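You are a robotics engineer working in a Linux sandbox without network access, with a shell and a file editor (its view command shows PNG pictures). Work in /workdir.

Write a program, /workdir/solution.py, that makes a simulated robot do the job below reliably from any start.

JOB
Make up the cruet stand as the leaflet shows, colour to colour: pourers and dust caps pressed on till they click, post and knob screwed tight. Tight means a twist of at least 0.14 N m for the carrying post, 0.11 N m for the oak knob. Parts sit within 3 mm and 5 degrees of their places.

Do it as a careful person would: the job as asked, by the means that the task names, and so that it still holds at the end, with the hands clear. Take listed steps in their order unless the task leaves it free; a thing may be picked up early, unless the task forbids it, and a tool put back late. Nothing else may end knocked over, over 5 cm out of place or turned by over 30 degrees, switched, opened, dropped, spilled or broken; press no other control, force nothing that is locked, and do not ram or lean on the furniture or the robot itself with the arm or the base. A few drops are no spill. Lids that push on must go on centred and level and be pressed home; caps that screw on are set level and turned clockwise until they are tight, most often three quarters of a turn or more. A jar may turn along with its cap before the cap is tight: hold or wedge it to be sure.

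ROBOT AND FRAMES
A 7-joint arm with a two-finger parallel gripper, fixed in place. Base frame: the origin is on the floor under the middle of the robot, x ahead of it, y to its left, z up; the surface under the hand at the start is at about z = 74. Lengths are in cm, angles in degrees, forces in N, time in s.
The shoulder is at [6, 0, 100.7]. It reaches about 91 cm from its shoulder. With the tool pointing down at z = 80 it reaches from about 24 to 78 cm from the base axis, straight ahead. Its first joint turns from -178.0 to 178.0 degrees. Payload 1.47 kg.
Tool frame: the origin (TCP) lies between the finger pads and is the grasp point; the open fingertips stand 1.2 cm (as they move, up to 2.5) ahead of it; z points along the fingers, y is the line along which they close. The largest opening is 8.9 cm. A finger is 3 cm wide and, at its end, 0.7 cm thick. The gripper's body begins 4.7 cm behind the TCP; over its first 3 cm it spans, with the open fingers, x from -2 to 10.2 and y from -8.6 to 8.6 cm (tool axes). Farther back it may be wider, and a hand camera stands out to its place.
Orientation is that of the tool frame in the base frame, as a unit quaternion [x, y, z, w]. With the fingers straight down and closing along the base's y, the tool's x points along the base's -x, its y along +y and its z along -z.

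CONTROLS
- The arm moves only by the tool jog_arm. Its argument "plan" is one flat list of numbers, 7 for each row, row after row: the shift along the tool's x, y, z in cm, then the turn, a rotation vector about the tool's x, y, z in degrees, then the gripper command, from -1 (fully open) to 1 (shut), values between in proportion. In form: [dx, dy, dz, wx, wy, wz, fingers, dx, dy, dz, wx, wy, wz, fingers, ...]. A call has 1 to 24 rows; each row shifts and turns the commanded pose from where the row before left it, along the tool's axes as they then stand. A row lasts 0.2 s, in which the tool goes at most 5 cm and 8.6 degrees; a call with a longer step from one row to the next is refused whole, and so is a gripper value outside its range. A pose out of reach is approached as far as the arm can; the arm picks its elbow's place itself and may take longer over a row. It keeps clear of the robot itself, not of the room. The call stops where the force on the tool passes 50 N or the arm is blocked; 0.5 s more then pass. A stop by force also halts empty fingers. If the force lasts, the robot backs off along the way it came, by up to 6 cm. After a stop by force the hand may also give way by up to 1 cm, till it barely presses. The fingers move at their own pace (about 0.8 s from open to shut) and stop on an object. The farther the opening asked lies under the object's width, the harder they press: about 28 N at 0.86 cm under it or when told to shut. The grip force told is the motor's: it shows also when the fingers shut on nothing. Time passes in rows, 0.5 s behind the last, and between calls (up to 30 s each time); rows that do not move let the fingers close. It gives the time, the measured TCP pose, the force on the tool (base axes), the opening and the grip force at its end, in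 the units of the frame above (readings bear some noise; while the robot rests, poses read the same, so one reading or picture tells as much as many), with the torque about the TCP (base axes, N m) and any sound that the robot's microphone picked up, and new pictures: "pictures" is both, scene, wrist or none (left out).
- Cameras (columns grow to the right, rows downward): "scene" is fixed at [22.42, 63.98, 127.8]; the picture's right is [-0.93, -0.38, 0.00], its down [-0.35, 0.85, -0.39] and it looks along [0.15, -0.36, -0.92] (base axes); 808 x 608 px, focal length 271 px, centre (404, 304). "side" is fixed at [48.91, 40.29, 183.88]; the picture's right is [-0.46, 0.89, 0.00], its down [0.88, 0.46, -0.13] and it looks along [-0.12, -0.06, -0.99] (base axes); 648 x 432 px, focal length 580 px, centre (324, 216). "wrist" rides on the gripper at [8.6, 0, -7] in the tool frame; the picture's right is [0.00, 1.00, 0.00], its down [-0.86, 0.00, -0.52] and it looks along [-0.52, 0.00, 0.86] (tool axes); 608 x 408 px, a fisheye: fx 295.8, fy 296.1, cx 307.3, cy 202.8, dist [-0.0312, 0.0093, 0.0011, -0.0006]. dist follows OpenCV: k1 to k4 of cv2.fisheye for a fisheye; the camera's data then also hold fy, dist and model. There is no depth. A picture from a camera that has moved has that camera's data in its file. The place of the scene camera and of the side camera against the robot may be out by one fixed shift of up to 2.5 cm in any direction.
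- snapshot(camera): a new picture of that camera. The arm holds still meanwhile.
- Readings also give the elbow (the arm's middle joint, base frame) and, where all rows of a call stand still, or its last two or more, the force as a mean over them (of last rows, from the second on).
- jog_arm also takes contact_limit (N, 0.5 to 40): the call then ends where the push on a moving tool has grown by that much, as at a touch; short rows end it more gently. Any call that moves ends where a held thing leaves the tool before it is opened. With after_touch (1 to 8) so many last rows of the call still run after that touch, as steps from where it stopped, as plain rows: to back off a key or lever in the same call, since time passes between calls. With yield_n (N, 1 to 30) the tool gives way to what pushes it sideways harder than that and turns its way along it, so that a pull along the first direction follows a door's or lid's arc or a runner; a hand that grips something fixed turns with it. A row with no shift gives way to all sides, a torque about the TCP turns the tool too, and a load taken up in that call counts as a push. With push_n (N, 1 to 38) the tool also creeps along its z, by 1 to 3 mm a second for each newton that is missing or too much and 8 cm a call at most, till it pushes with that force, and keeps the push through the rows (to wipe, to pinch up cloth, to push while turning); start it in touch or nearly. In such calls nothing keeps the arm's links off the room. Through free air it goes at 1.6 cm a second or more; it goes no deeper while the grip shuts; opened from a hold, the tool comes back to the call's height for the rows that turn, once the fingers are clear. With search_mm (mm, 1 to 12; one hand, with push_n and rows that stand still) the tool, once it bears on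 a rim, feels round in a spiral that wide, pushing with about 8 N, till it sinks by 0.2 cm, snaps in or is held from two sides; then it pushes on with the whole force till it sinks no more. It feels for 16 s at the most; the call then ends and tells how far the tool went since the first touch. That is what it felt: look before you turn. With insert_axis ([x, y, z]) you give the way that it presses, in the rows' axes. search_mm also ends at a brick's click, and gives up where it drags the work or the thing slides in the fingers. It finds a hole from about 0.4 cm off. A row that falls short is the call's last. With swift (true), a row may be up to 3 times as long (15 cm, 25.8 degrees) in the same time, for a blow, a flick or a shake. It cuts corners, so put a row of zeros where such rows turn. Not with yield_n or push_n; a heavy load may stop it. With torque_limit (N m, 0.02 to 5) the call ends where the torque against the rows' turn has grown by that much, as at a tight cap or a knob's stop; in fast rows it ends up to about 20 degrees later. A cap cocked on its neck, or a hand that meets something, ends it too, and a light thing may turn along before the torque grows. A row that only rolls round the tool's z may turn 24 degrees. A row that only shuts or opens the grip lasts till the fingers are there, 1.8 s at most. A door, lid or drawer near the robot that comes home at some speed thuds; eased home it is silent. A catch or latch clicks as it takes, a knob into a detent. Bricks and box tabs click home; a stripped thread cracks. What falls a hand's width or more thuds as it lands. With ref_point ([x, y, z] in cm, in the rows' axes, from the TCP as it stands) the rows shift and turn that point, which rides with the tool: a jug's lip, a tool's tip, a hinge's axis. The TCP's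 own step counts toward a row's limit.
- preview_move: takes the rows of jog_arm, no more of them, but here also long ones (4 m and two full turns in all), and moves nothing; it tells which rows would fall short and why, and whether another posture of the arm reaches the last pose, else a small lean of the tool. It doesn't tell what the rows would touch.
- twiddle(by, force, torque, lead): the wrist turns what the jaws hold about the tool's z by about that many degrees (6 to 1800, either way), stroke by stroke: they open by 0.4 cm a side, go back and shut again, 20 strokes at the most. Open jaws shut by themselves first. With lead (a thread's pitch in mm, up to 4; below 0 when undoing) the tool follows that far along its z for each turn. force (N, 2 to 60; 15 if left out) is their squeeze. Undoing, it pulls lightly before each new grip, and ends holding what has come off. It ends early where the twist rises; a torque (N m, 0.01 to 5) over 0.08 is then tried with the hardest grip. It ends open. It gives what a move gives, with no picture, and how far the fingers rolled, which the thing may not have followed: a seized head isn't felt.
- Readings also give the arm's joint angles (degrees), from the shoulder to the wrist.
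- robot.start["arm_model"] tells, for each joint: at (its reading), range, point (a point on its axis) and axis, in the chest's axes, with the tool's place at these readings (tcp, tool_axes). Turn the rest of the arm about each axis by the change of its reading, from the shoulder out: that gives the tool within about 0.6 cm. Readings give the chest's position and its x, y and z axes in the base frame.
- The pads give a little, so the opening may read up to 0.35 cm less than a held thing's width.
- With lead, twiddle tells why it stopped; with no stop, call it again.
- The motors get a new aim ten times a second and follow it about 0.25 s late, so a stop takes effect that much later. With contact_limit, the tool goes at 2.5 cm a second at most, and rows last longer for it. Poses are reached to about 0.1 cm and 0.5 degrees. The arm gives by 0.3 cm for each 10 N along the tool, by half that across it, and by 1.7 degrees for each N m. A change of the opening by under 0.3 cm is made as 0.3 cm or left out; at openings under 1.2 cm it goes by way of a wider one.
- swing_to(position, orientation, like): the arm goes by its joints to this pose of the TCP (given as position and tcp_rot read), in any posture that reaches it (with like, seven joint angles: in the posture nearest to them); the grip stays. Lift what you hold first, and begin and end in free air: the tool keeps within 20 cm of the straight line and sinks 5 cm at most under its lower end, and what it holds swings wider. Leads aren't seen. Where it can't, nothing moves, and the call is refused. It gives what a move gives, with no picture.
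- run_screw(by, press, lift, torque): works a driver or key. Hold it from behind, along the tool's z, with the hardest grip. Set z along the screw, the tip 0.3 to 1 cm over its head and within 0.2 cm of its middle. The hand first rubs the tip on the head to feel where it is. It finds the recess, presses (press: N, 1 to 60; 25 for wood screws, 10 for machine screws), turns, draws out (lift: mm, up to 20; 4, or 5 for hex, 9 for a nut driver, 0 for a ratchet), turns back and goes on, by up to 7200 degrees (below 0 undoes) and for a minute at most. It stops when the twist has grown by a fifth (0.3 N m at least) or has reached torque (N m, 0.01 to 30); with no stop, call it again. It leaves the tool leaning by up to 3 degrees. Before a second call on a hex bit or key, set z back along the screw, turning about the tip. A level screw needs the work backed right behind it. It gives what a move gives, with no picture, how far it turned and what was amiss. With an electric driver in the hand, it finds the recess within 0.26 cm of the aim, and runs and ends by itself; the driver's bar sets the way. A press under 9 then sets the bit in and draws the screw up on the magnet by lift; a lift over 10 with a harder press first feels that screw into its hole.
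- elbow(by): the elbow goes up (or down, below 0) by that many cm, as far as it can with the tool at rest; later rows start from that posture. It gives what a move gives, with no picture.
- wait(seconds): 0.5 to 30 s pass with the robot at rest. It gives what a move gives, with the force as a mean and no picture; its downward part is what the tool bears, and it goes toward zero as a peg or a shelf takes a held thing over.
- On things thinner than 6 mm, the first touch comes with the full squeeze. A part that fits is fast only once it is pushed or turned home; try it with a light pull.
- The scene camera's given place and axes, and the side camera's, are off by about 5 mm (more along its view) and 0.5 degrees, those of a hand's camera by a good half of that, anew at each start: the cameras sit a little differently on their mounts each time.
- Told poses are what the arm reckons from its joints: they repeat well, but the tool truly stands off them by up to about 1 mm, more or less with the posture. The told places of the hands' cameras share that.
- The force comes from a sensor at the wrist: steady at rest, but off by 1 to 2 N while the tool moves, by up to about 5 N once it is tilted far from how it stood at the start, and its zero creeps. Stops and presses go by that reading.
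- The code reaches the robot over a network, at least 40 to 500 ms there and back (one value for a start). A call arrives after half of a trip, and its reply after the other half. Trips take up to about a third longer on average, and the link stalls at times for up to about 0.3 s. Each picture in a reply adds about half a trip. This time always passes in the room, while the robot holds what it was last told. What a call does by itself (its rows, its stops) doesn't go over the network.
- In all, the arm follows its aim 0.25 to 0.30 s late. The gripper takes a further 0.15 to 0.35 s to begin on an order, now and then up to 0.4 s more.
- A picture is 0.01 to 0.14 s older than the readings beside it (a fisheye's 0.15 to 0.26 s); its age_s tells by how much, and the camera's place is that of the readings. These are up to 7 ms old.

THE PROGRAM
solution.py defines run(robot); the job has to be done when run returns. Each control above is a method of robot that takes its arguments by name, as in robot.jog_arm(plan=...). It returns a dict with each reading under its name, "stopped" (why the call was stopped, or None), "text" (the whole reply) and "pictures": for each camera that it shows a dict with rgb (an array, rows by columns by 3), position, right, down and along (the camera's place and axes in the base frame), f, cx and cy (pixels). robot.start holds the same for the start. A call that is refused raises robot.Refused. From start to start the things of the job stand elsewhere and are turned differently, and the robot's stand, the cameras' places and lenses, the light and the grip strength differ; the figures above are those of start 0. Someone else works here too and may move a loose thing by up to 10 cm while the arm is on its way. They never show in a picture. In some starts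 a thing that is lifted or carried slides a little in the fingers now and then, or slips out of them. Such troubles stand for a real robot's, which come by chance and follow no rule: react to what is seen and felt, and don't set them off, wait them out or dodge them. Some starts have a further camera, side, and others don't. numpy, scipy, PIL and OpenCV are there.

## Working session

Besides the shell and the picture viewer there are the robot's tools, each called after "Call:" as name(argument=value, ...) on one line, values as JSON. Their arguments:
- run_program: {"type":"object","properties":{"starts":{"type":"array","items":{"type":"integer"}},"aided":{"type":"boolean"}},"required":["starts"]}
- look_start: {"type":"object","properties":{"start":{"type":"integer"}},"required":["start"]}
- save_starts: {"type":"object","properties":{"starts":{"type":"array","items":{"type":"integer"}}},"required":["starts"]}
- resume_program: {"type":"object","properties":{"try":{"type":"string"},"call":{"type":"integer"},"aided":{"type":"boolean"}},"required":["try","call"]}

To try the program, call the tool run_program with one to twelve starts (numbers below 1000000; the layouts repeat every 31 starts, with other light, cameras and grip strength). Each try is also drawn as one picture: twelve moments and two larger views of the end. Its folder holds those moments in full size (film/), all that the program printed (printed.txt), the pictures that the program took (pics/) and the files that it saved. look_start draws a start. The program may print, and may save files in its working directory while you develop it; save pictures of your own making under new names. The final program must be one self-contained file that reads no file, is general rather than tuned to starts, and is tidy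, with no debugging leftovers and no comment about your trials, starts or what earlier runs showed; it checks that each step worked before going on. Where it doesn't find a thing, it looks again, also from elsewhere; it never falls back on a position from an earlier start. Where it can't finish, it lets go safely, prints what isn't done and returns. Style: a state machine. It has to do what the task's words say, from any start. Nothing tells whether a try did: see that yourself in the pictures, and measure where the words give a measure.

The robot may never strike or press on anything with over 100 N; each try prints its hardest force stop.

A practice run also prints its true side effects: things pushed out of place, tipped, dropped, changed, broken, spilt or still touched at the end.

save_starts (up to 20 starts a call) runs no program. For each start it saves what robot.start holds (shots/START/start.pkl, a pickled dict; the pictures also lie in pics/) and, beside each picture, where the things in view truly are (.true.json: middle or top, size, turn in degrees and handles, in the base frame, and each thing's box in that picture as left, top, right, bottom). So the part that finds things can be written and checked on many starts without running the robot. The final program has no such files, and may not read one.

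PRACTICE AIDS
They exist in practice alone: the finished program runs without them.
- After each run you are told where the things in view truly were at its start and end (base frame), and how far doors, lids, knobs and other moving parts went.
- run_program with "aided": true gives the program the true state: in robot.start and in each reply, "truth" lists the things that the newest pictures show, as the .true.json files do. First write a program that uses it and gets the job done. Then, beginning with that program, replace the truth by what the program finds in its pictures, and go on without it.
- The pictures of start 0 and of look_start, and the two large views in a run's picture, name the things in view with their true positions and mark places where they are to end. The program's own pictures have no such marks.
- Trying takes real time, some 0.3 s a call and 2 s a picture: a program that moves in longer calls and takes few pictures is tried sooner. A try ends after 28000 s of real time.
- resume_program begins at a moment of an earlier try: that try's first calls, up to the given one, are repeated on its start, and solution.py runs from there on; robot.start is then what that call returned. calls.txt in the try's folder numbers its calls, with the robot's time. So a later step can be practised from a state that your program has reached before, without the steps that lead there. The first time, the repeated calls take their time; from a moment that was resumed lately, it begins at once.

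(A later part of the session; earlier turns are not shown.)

View /workdir/tmp/s150.png

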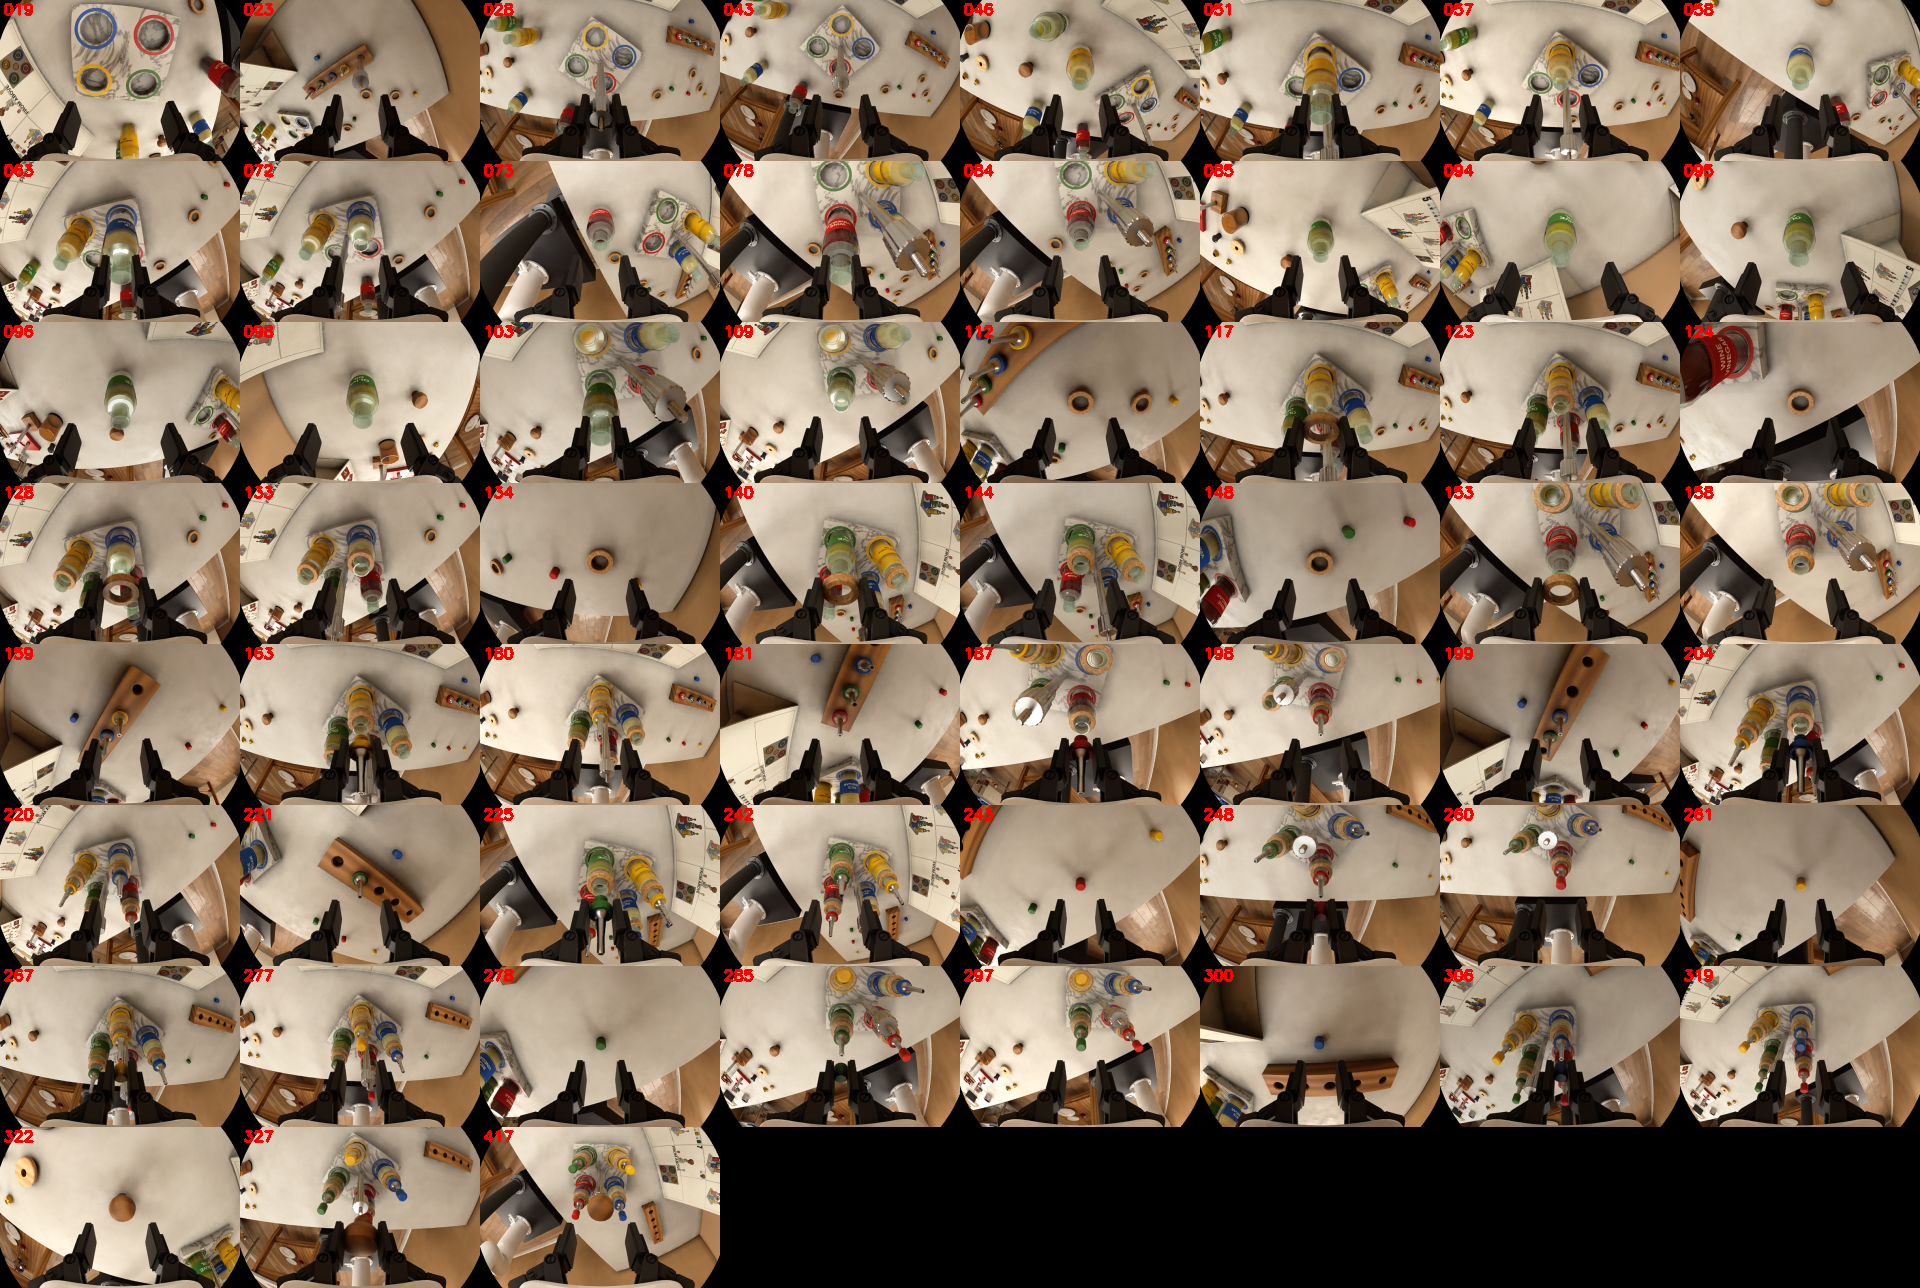

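```bash
cd /workdir && ls runs/059_start150; tail -n 56 runs/059_start150/calls.txt | awk '{printf "%s:%s:%s  ",$1,$2,$4} END{print ""}'; echo; tail -n 20 runs/060_start160/calls.txt | awk '{printf "%s:%s:%s  ",$1,$2,$4} END{print ""}'; head -3 runs/059_start150/calls.txt; grep -nE "def |^class " solution.py | sed -n 1,200p
```

```text
calls.txt
film
film.png
pics
printed.txt
solution.py
323:790.8:jog_arm  324:791.9:jog_arm  325:792.9:jog_arm  326:793.9:jog_arm  327:794.9:jog_arm  328:797.0:jog_arm  329:798.2:jog_arm  330:799.5:jog_arm  331:800.5:jog_arm  332:801.5:jog_arm  333:802.5:jog_arm  334:803.5:jog_arm  335:805.8:jog_arm  336:807.0:jog_arm  337:808.1:jog_arm  338:809.2:jog_arm  339:810.2:jog_arm  340:812.3:jog_arm  341:813.5:jog_arm  342:814.7:jog_arm  343:815.8:jog_arm  344:816.8:jog_arm  345:817.9:jog_arm  346:818.9:jog_arm  347:821.6:jog_arm  348:822.8:jog_arm  349:824.1:jog_arm  350:825.1:jog_arm  351:826.1:jog_arm  352:827.1:jog_arm  353:828.1:jog_arm  354:830.4:jog_arm  355:831.6:jog_arm  356:832.8:jog_arm  357:833.8:jog_arm  358:835.9:jog_arm  359:837.1:jog_arm  360:838.4:jog_arm  361:839.4:jog_arm  362:840.4:jog_arm  363:842.7:jog_arm  364:843.9:jog_arm  365:845.2:jog_arm  366:846.2:jog_arm  367:847.2:jog_arm  368:848.2:jog_arm  369:849.2:jog_arm  370:853.1:jog_arm  371:854.3:jog_arm  372:855.3:jog_arm  373:922.6:twiddle  374:987.0:twiddle  375:1022.2:twiddle  376:1023.0:jog_arm  377:1024.8:jog_arm  378:1026.5:jog_arm  

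259:696.1:jog_arm  260:697.4:jog_arm  261:699.2:jog_arm  262:701.2:jog_arm  263:703.3:swing_to  264:706.1:jog_arm  265:709.6:jog_arm  266:711.0:jog_arm  267:712.1:jog_arm  268:716.5:jog_arm  269:718.1:jog_arm  270:722.0:jog_arm  271:723.3:jog_arm  272:724.3:jog_arm  273:790.2:twiddle  274:855.4:twiddle  275:891.6:twiddle  276:892.5:jog_arm  277:894.3:jog_arm  278:896.1:jog_arm  
1 1.6 s jog_arm
2 4.7 s jog_arm
3 5.5 s swing_to
27:class Trouble(Exception):
31:class Stuck(Trouble):
35:class Slipped(Exception):
39:def unit(v):
43:def wrap(angle):
48:def heading(angle):
53:def bearing(v):
58:def turn(vector):
63:def tipped(tilt, yaw):
68:def at_height(point, z):
72:def gap(a, b):
89:class View:
92:    def __init__(self, picture, fix=np.zeros(6)):
112:    def correct(self, fix):
117:    def _bend(self, angle):
121:    def project(self, points):
129:    def ray(self, pixels):
138:    def hit(self, pixels, z):
143:    def scale(self, point):
147:    def tint(self, name):
155:    def edges(self, points, along, blur):
169:    def read(image, pixels):
175:class Shape:
181:    def __init__(self, *profile, count=48):
188:    def _covered(self, marks, eye):
196:    def outline(self, eye):
227:def find_edges(view, shape, tint, origin, axes, reach):
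241:    def across(image, offsets):
260:def settle(scene, start, spread, reaches=(6, 3, 2)):
269:    def misses(trial):
298:class Kind:
320:    def length(self):
324:    def balls(self):
330:    def foot_height(self, tilt):
364:class Part:
375:    def __str__(self):
379:    def tint(self):
383:    def shape(self):
387:    def lies(self):
391:    def racked(self):
395:    def raised(self):
400:    def lift(self):
405:    def up(self):
409:    def waist(self):
413:    def sight(self):
419:    def at(self, foot, tilt=0.0, yaw=0.0):
423:    def adopt(self, other):
426:    def item(self, view):
430:    def blocks(self):
438:def plan_grid(x, y, z):
443:def spot_base(view):
463:def rings(view, base):
468:def calibrate(views, base):
470:    def scene(values):
479:def shows_right_end(cap, view):
490:def shows_neck(cruet, view):
497:def locate(guess, views, spread=0.5, rise=0.0):
499:    def posed(p):
513:def agreement(part, views):
519:def blobs(part, view):
540:def spot(part, view, plausible):
556:def shows_post(view, feet, ups, blur):
567:def spot_leaflet(views, base):
569:    def patches(*boxes):
610:def azimuth(points):
616:def pose_at(point, twist=0.0, pitch=0.0):
620:def raised(pose, by):
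624:def shifted(poses, by):
631:def tool_axes(poses):
639:def between(a, b, step):
646:def hand_balls(width):
659:def block(centre, radius, top, half=(0, 0), yaw=0):
664:def distance(blocks, points):
674:class Space:
677:    def __init__(self, blocks, walls, width, load=()):
682:    def room(self, poses):
703:    def way(self, start, goal, height_cost=0.0, margin=2.0):
713:        def clear(pairs):
721:        def cost(a, b):
743:class Table:
746:    def __init__(self):
754:    def of(self, kind, colour=None):
757:    def waiting(self, *kinds):
761:    def due(self):
765:    def column(self, part):
769:    def place_for(self, part):
774:    def at_place(self, part):
779:    def furniture(self, sunk=0.0):
786:    def blocks(self, skip=(), sunk=0.0):
790:    def walls(self, points):
798:    def bounds(self, points):
803:    def clearance(self, points):
807:    def space(self, width, load=(), skip=(), sunk=0.0):
810:    def shows(self, view, point, skip=()):
816:    def free_spots(self):
830:    def move_base(self, base):
839:    def see_base(self, view):
851:    def see_rack(self, views):
856:        def slotted(part, rack):
859:        def fit(guess):
880:    def see_part(self, part, views, near=None):
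886:        def plausible(point, floor):
903:    def refine_post(self, views, middles, ups, blur):
928:    def see_post(self, post, views, near=None):
943:    def see_astray(self, part, views, near=None):
950:    def confirm(self, part, views):
960:    def identify(self, views):
969:    def fence(self, margin):
975:    def update(self, view):
991:class Arm:
994:    def __init__(self, robot):
1002:    def take(self, reply):
1016:    def jog(self, rows, pictures="none", **options):
1025:    def follow(self, corners, step=4.0, rest=0, **options):
1041:    def rise(self, by):
1044:    def tug(self, by, free):
1054:    def trim(self, pose, tip=np.zeros(3), within=0.05):
1062:    def set_fingers(self, width, now=True):
1067:    def bear_down(self, most):
1077:    def ease(self):
1085:    def look(self):
1092:    def swing_elbow(self, right=False):
1116:class Grip:
1127:    def planned(cls, kind, pitch=0, tilt=0):
1140:    def up(self):
1144:    def foot(self):
1148:    def balls(self):
1154:    def stances(self):
1160:    def poses(self, waist, twists, tilt=0):
1167:    def pose(self, foot, twist):
1173:class Pick:
1181:    def pose(self, part):
1185:def drawn_back(poses, kind):
1192:def over_table(poses):
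1198:class Planner:
1201:    def __init__(self, table):
1205:    def bar(self, pose):
1209:    def best(self, space, poses, kind, lift, liked=0.0, bonus=0.0):
1218:    def fit(self, part, grip, liked=0.0):
1228:    def pick(self, part):
1252:    def parking(self, part, grip):
1272:    def dragging(self, part):
1298:    def pushing(self, part, top, liked):
1314:class Job:
1317:    def __init__(self, robot):
1324:    def run(self):
1342:    def count(self, what, limit):
1351:    def space(self):
1356:    def move(self, goal, **options):
1367:    def set_elbow(self, right=False):
1375:    def face(self, point):
1381:    def travel(self, goal, **options):
1394:    def look_from(self, pose):
1398:    def vantage(self, pose, point, slope, margin=MARGIN):
1410:    def look_at(self, point, slope=0.0, twists=(-120, -40, 40, 120)):
1420:    def look_round(self, middle, shift=0):
1434:    def see_held(self, view):
1441:        def scene(p):
1451:    def aim(self, view):
1464:    def sits(self, views):
1472:    def held_foot(self):
1475:    def feel(self):
1481:    def let_go(self, opening=None):
1490:    def set_down(self):
1497:    def survey(self):
1531:    def search(self):
1546:    def inspect(self):
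1567:    def choose(self):
1580:    def approach(self):
1598:    def take(self):
1628:    def drag(self):
1644:    def carry(self):
1671:    def insert(self):
1700:    def press(self):
1704:    def push(self):
1721:    def screw(self):
1745:    def check(self):
1756:    def park(self):
1767:    def slipped(self):
1784:    def finish(self):
1796:def run(robot):
```

```bash
cd /workdir && sed -n 1036,1084p solution.py; sed -n 1644,1797p solution.py; awk '$1>=284 && $1<=324 {printf "%s:%s:%s  ",$1,$2,$4} END{print ""}' runs/059_start150/calls.txt
```

```text
                    rows.append([*(pose[:3] - place) @ axes / count, *spin / count])
                    axes = axes @ turn(spin / count)
                place = pose[:3]
        return self.jog(rows + [np.zeros(6)] * rest, **options)

    def rise(self, by):
        self.follow([raised(self.pose, by)], 1.2)

    def tug(self, by, free):
        """Rises a little. If the pull grows well beyond the free reading, it comes back and tells so."""
        start = self.position
        for step in (0.35, by - 0.35):
            self.jog([[*step / 2 * UP @ self.axes, 0, 0, 0]] * 2 + [np.zeros(6)])
            if self.push < free - 5:
                self.jog([[*(start - self.position) @ self.axes, 0, 0, 0], np.zeros(6)])
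                return True
        return False

    def trim(self, pose, tip=np.zeros(3), within=0.05):
        """Corrects the pose until a point that rides with the tool is in its place."""
        for _ in range(3):
            miss = pose[:3] + tool_axes(pose) @ tip - self.position - self.axes @ tip
            if np.linalg.norm(miss[:2]) < within and abs(miss[2]) < 2 * within:
                break
            self.jog([[*miss @ self.axes, 0, 0, 0], np.zeros(6)])

    def set_fingers(self, width, now=True):
        self.fingers = float(np.clip(1 - 2 * width / OPEN, -1, 1))
        if now:
            self.jog([np.zeros(6)])

    def bear_down(self, most):
        """Presses straight down in small steps, up to a force; tells whether something clicked."""
        start = self.position
        for _ in range(14):
            if "snap" in self.heard or self.push > most or self.position[2] < start[2] - 0.6:
                break
            step = at_height(start - self.position, -0.2)
            self.jog([[*step @ self.axes / 2, 0, 0, 0]] * 2 + [np.zeros(6)])
        return "snap" in self.heard

    def ease(self):
        """Backs off until the hand no longer presses down."""
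        start = self.position
        for _ in range(4):
            if self.push < 4 or self.position[2] > start[2] + 0.1:
                break
            self.jog([[*at_height(start - self.position, 0.035 * self.push) @ self.axes, 0, 0, 0], np.zeros(6)])

    def carry(self):
        """Brings the part over its place, and looks at both."""
        part, table = self.part, self.table
        self.count("bring it", 14)
        cost, self.twist = self.planner.fit(part, self.grip, self.twist)
        if cost == np.inf:
            return self.park
        place = table.place_for(part)
        well = at_height(place, BASE_TOP)
        views = self.look_at(well, twists=(self.twist, -120, -40, 40, 120))
        if abs(self.grip.pitch) < 18:
            over = self.grip.pose(at_height(place, part.kind.entry + 2), self.twist)
            views = itertools.chain([self.look_from(over)], views)
        for view in views:
            if not self.see_held(view):
                self.grip.sure = False
                return self.park
            table.update(view)
            if table.see_base(view):
                break
        else:
            raise Trouble("the base wasn't found")
        if gap(table.place_for(part), place) > 0.8:
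            return self.carry
        self.target = self.aim(view)
        return self.insert

    def insert(self):
        """Lowers the part into its place; if it stands on a rim, tries again a little to the side."""
        arm, part, kind = self.arm, self.part, self.part.kind
        over = self.grip.pose(at_height(self.target, kind.entry + 2), self.twist)
        if np.any(abs(arm.pose - over) > (1.2, 1.2, 1.2, 5, 3)):
            self.travel(over)
        across = np.array([unit(arm.axes[:, 0] * [1, 1, 0]), arm.axes[:, 1]])
        habit, rim, free = (kind.name, round(self.grip.pitch / 30)), kind.entry, arm.push
        for hop in HOPS:
            offset = self.offsets.get(habit, 0) + hop
            above = self.grip.pose(at_height(self.target + offset @ across, rim + 0.3), self.twist)
            if arm.follow([above], 1.0, rest=1, contact_limit=4):
                arm.trim(above, self.grip.foot)
            arm.heard = ""
            steps = [0.07] * 10 + [(kind.entry - kind.seat + 0.2) / 14] * 14
            touched = not arm.jog([[*-step * UP @ arm.axes, 0, 0, 0] for step in steps], contact_limit=2.5)
            self.feel()
            if not touched:
                break
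            reached = self.held_foot()[2]
            rim = max(rim, reached)
            if reached < rim - 0.4 * (kind.entry - kind.seat) or arm.tug(rim + 0.35 - reached, free):
                self.offsets[habit] = offset - 0.3 * hop
                part.adopt(part.at(self.target))
                part.astray = False
                return self.screw if kind.torque else self.press if kind.clicks else self.check
        arm.rise(over[2] - arm.pose[2])
        return self.carry if self.count("get it in", 5) % 2 else self.park

    def press(self):
        """Pushes the part home as it is held."""
        return self.check if self.arm.bear_down(0.8 * self.arm.reply["gripper_force"]) else self.push

    def push(self):
        """Pushes the part home with the shut fingers on its top."""
        arm, kind = self.arm, self.part.kind
        if self.table.held:
            self.let_go()
        top = self.planner.pushing(self.part, at_height(self.target, kind.seat + kind.length), arm.pose[3])
        if top is None:
            return self.inspect
        arm.set_fingers(0, now=False)
        self.travel(raised(top, 3.0))
        arm.trim(raised(top, 3.0))
        arm.follow([raised(top, -0.5)], 0.3, contact_limit=4)
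        if arm.bear_down(32) or (arm.push > 32 and abs(arm.position[2] - top[2]) < 0.5):
            return self.check
        self.let_go()
        return self.inspect

    def screw(self):
        """Takes the part squarely and turns it until it is tight."""
        arm, kind = self.arm, self.part.kind
        arm.ease()
        arm.set_fingers(kind.width + 1.0)
        self.table.held = None
        pose = Grip.planned(kind).pose(at_height(self.part.foot, kind.seat + kind.turns * kind.lead / 10), arm.pose[3])
        arm.follow([pose], 1.0, rest=1)
        arm.trim(pose)
        rolled = 0
        for _ in range(4):
            reply = arm.take(self.robot.twiddle(by=1200, force=15, torque=kind.torque, lead=kind.lead))
            rolled += reply["fingers rolled"]
            if "torque asked for" in reply["text"]:
                if rolled > 0.6 * 360 * kind.turns:
                    self.target = at_height(arm.position, kind.seat)
                    return self.check
                # Tight so soon, it is cocked on its thread.
                arm.take(self.robot.twiddle(by=-rolled - 360, force=30, lead=-kind.lead))
                break
        self.count("screw it tight", 3)
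        self.let_go()
        return self.inspect

    def check(self):
        """Lets go and sees that the part sits in its place, unless a click or the twist has told so."""
        part = self.part
        view = self.let_go()
        part.foot = at_height(self.target, part.kind.seat)
        part.fitted = part.kind not in (CRUET, COLLAR) or self.sits([view])
        if not part.fitted:
            return self.inspect
        self.table.update(view)
        return self.choose

    def park(self):
        """Sets the part down on a clear spot, to take it again with a better grip."""
        part = self.part
        self.count("set it down", 8)
        pose, rest = self.planner.parking(part, self.grip)
        self.travel(raised(pose, 1.5 if self.grip.sure else 5.0))
        self.set_down()
        part.adopt(rest)
        part.astray = True
        return self.inspect

    def slipped(self):
        """Finds out whether the part has only moved in the fingers or has left them."""
        arm, part = self.arm, self.part
        self.count("keep hold of it", 8)
        arm.jog([np.zeros(6)] * 3)
        if arm.width > 0.4:
            self.grip.sure, self.grip.width = False, arm.width
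            arm.rise(3)
            return self.park
        self.table.held = None
        place = self.table.place_for(part)
        part.adopt(part.at(place if gap(self.held_foot(), place) < 1.5 else at_height(self.held_foot(), TABLE)))
        part.astray = not self.table.at_place(part)
        arm.set_fingers(self.pick.opening)
        arm.rise(5)
        return self.inspect

    def finish(self):
        """Sets down what the hand holds and takes it clear of everything."""
        arm = self.arm
        if self.table.held:
            with suppress(Slipped, Trouble):
                self.move(raised(self.planner.parking(self.part, self.grip)[0], 5.0))
            self.set_down()
        home = pose_at(at_height(SHOULDER + 38 * heading(azimuth(arm.pose)), 112), arm.pose[3])
        if self.table.leaflet is None or not self.move(home):
            arm.rise(max(home[2] - arm.position[2], 0))


def run(robot):
    Job(robot).run()
284:728.8:jog_arm  285:731.1:jog_arm  286:733.5:swing_to  287:736.8:jog_arm  288:740.2:jog_arm  289:742.2:jog_arm  290:743.2:jog_arm  291:747.9:jog_arm  292:749.4:jog_arm  293:751.0:jog_arm  294:752.4:jog_arm  295:753.6:jog_arm  296:754.6:jog_arm  297:755.6:jog_arm  298:757.9:jog_arm  299:759.1:jog_arm  300:760.3:jog_arm  301:761.3:jog_arm  302:762.4:jog_arm  303:764.8:jog_arm  304:766.0:jog_arm  305:767.2:jog_arm  306:768.2:jog_arm  307:770.8:jog_arm  308:772.0:jog_arm  309:773.2:jog_arm  310:774.2:jog_arm  311:775.2:jog_arm  312:776.2:jog_arm  313:777.2:jog_arm  314:779.4:jog_arm  315:780.6:jog_arm  316:781.8:jog_arm  317:782.8:jog_arm  318:783.8:jog_arm  319:784.8:jog_arm  320:785.8:jog_arm  321:788.4:jog_arm  322:789.6:jog_arm  323:790.8:jog_arm  324:791.9:jog_arm  
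```

View /workdir/runs/059_start150/film.png

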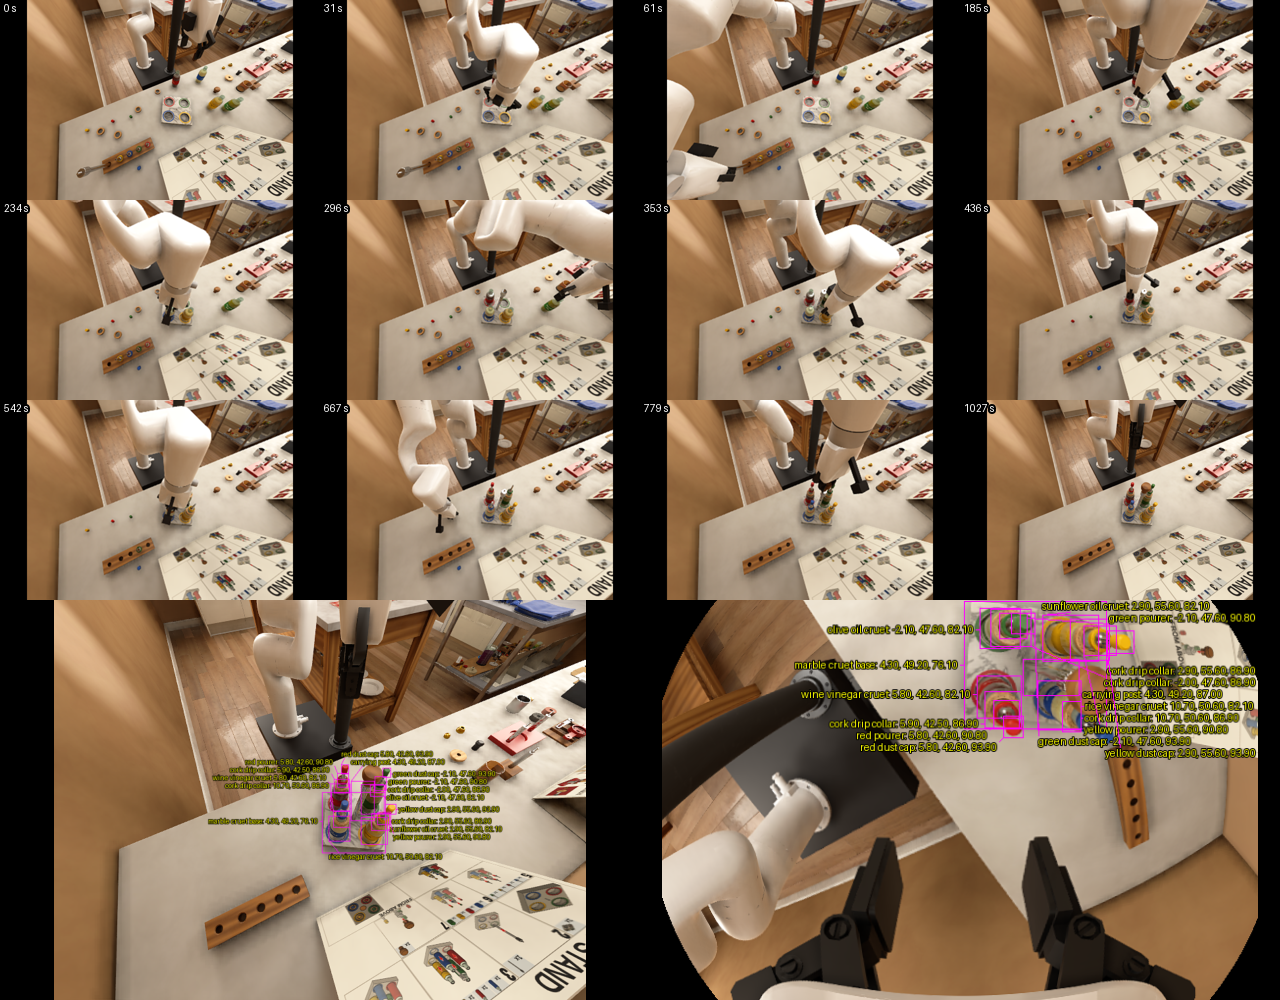

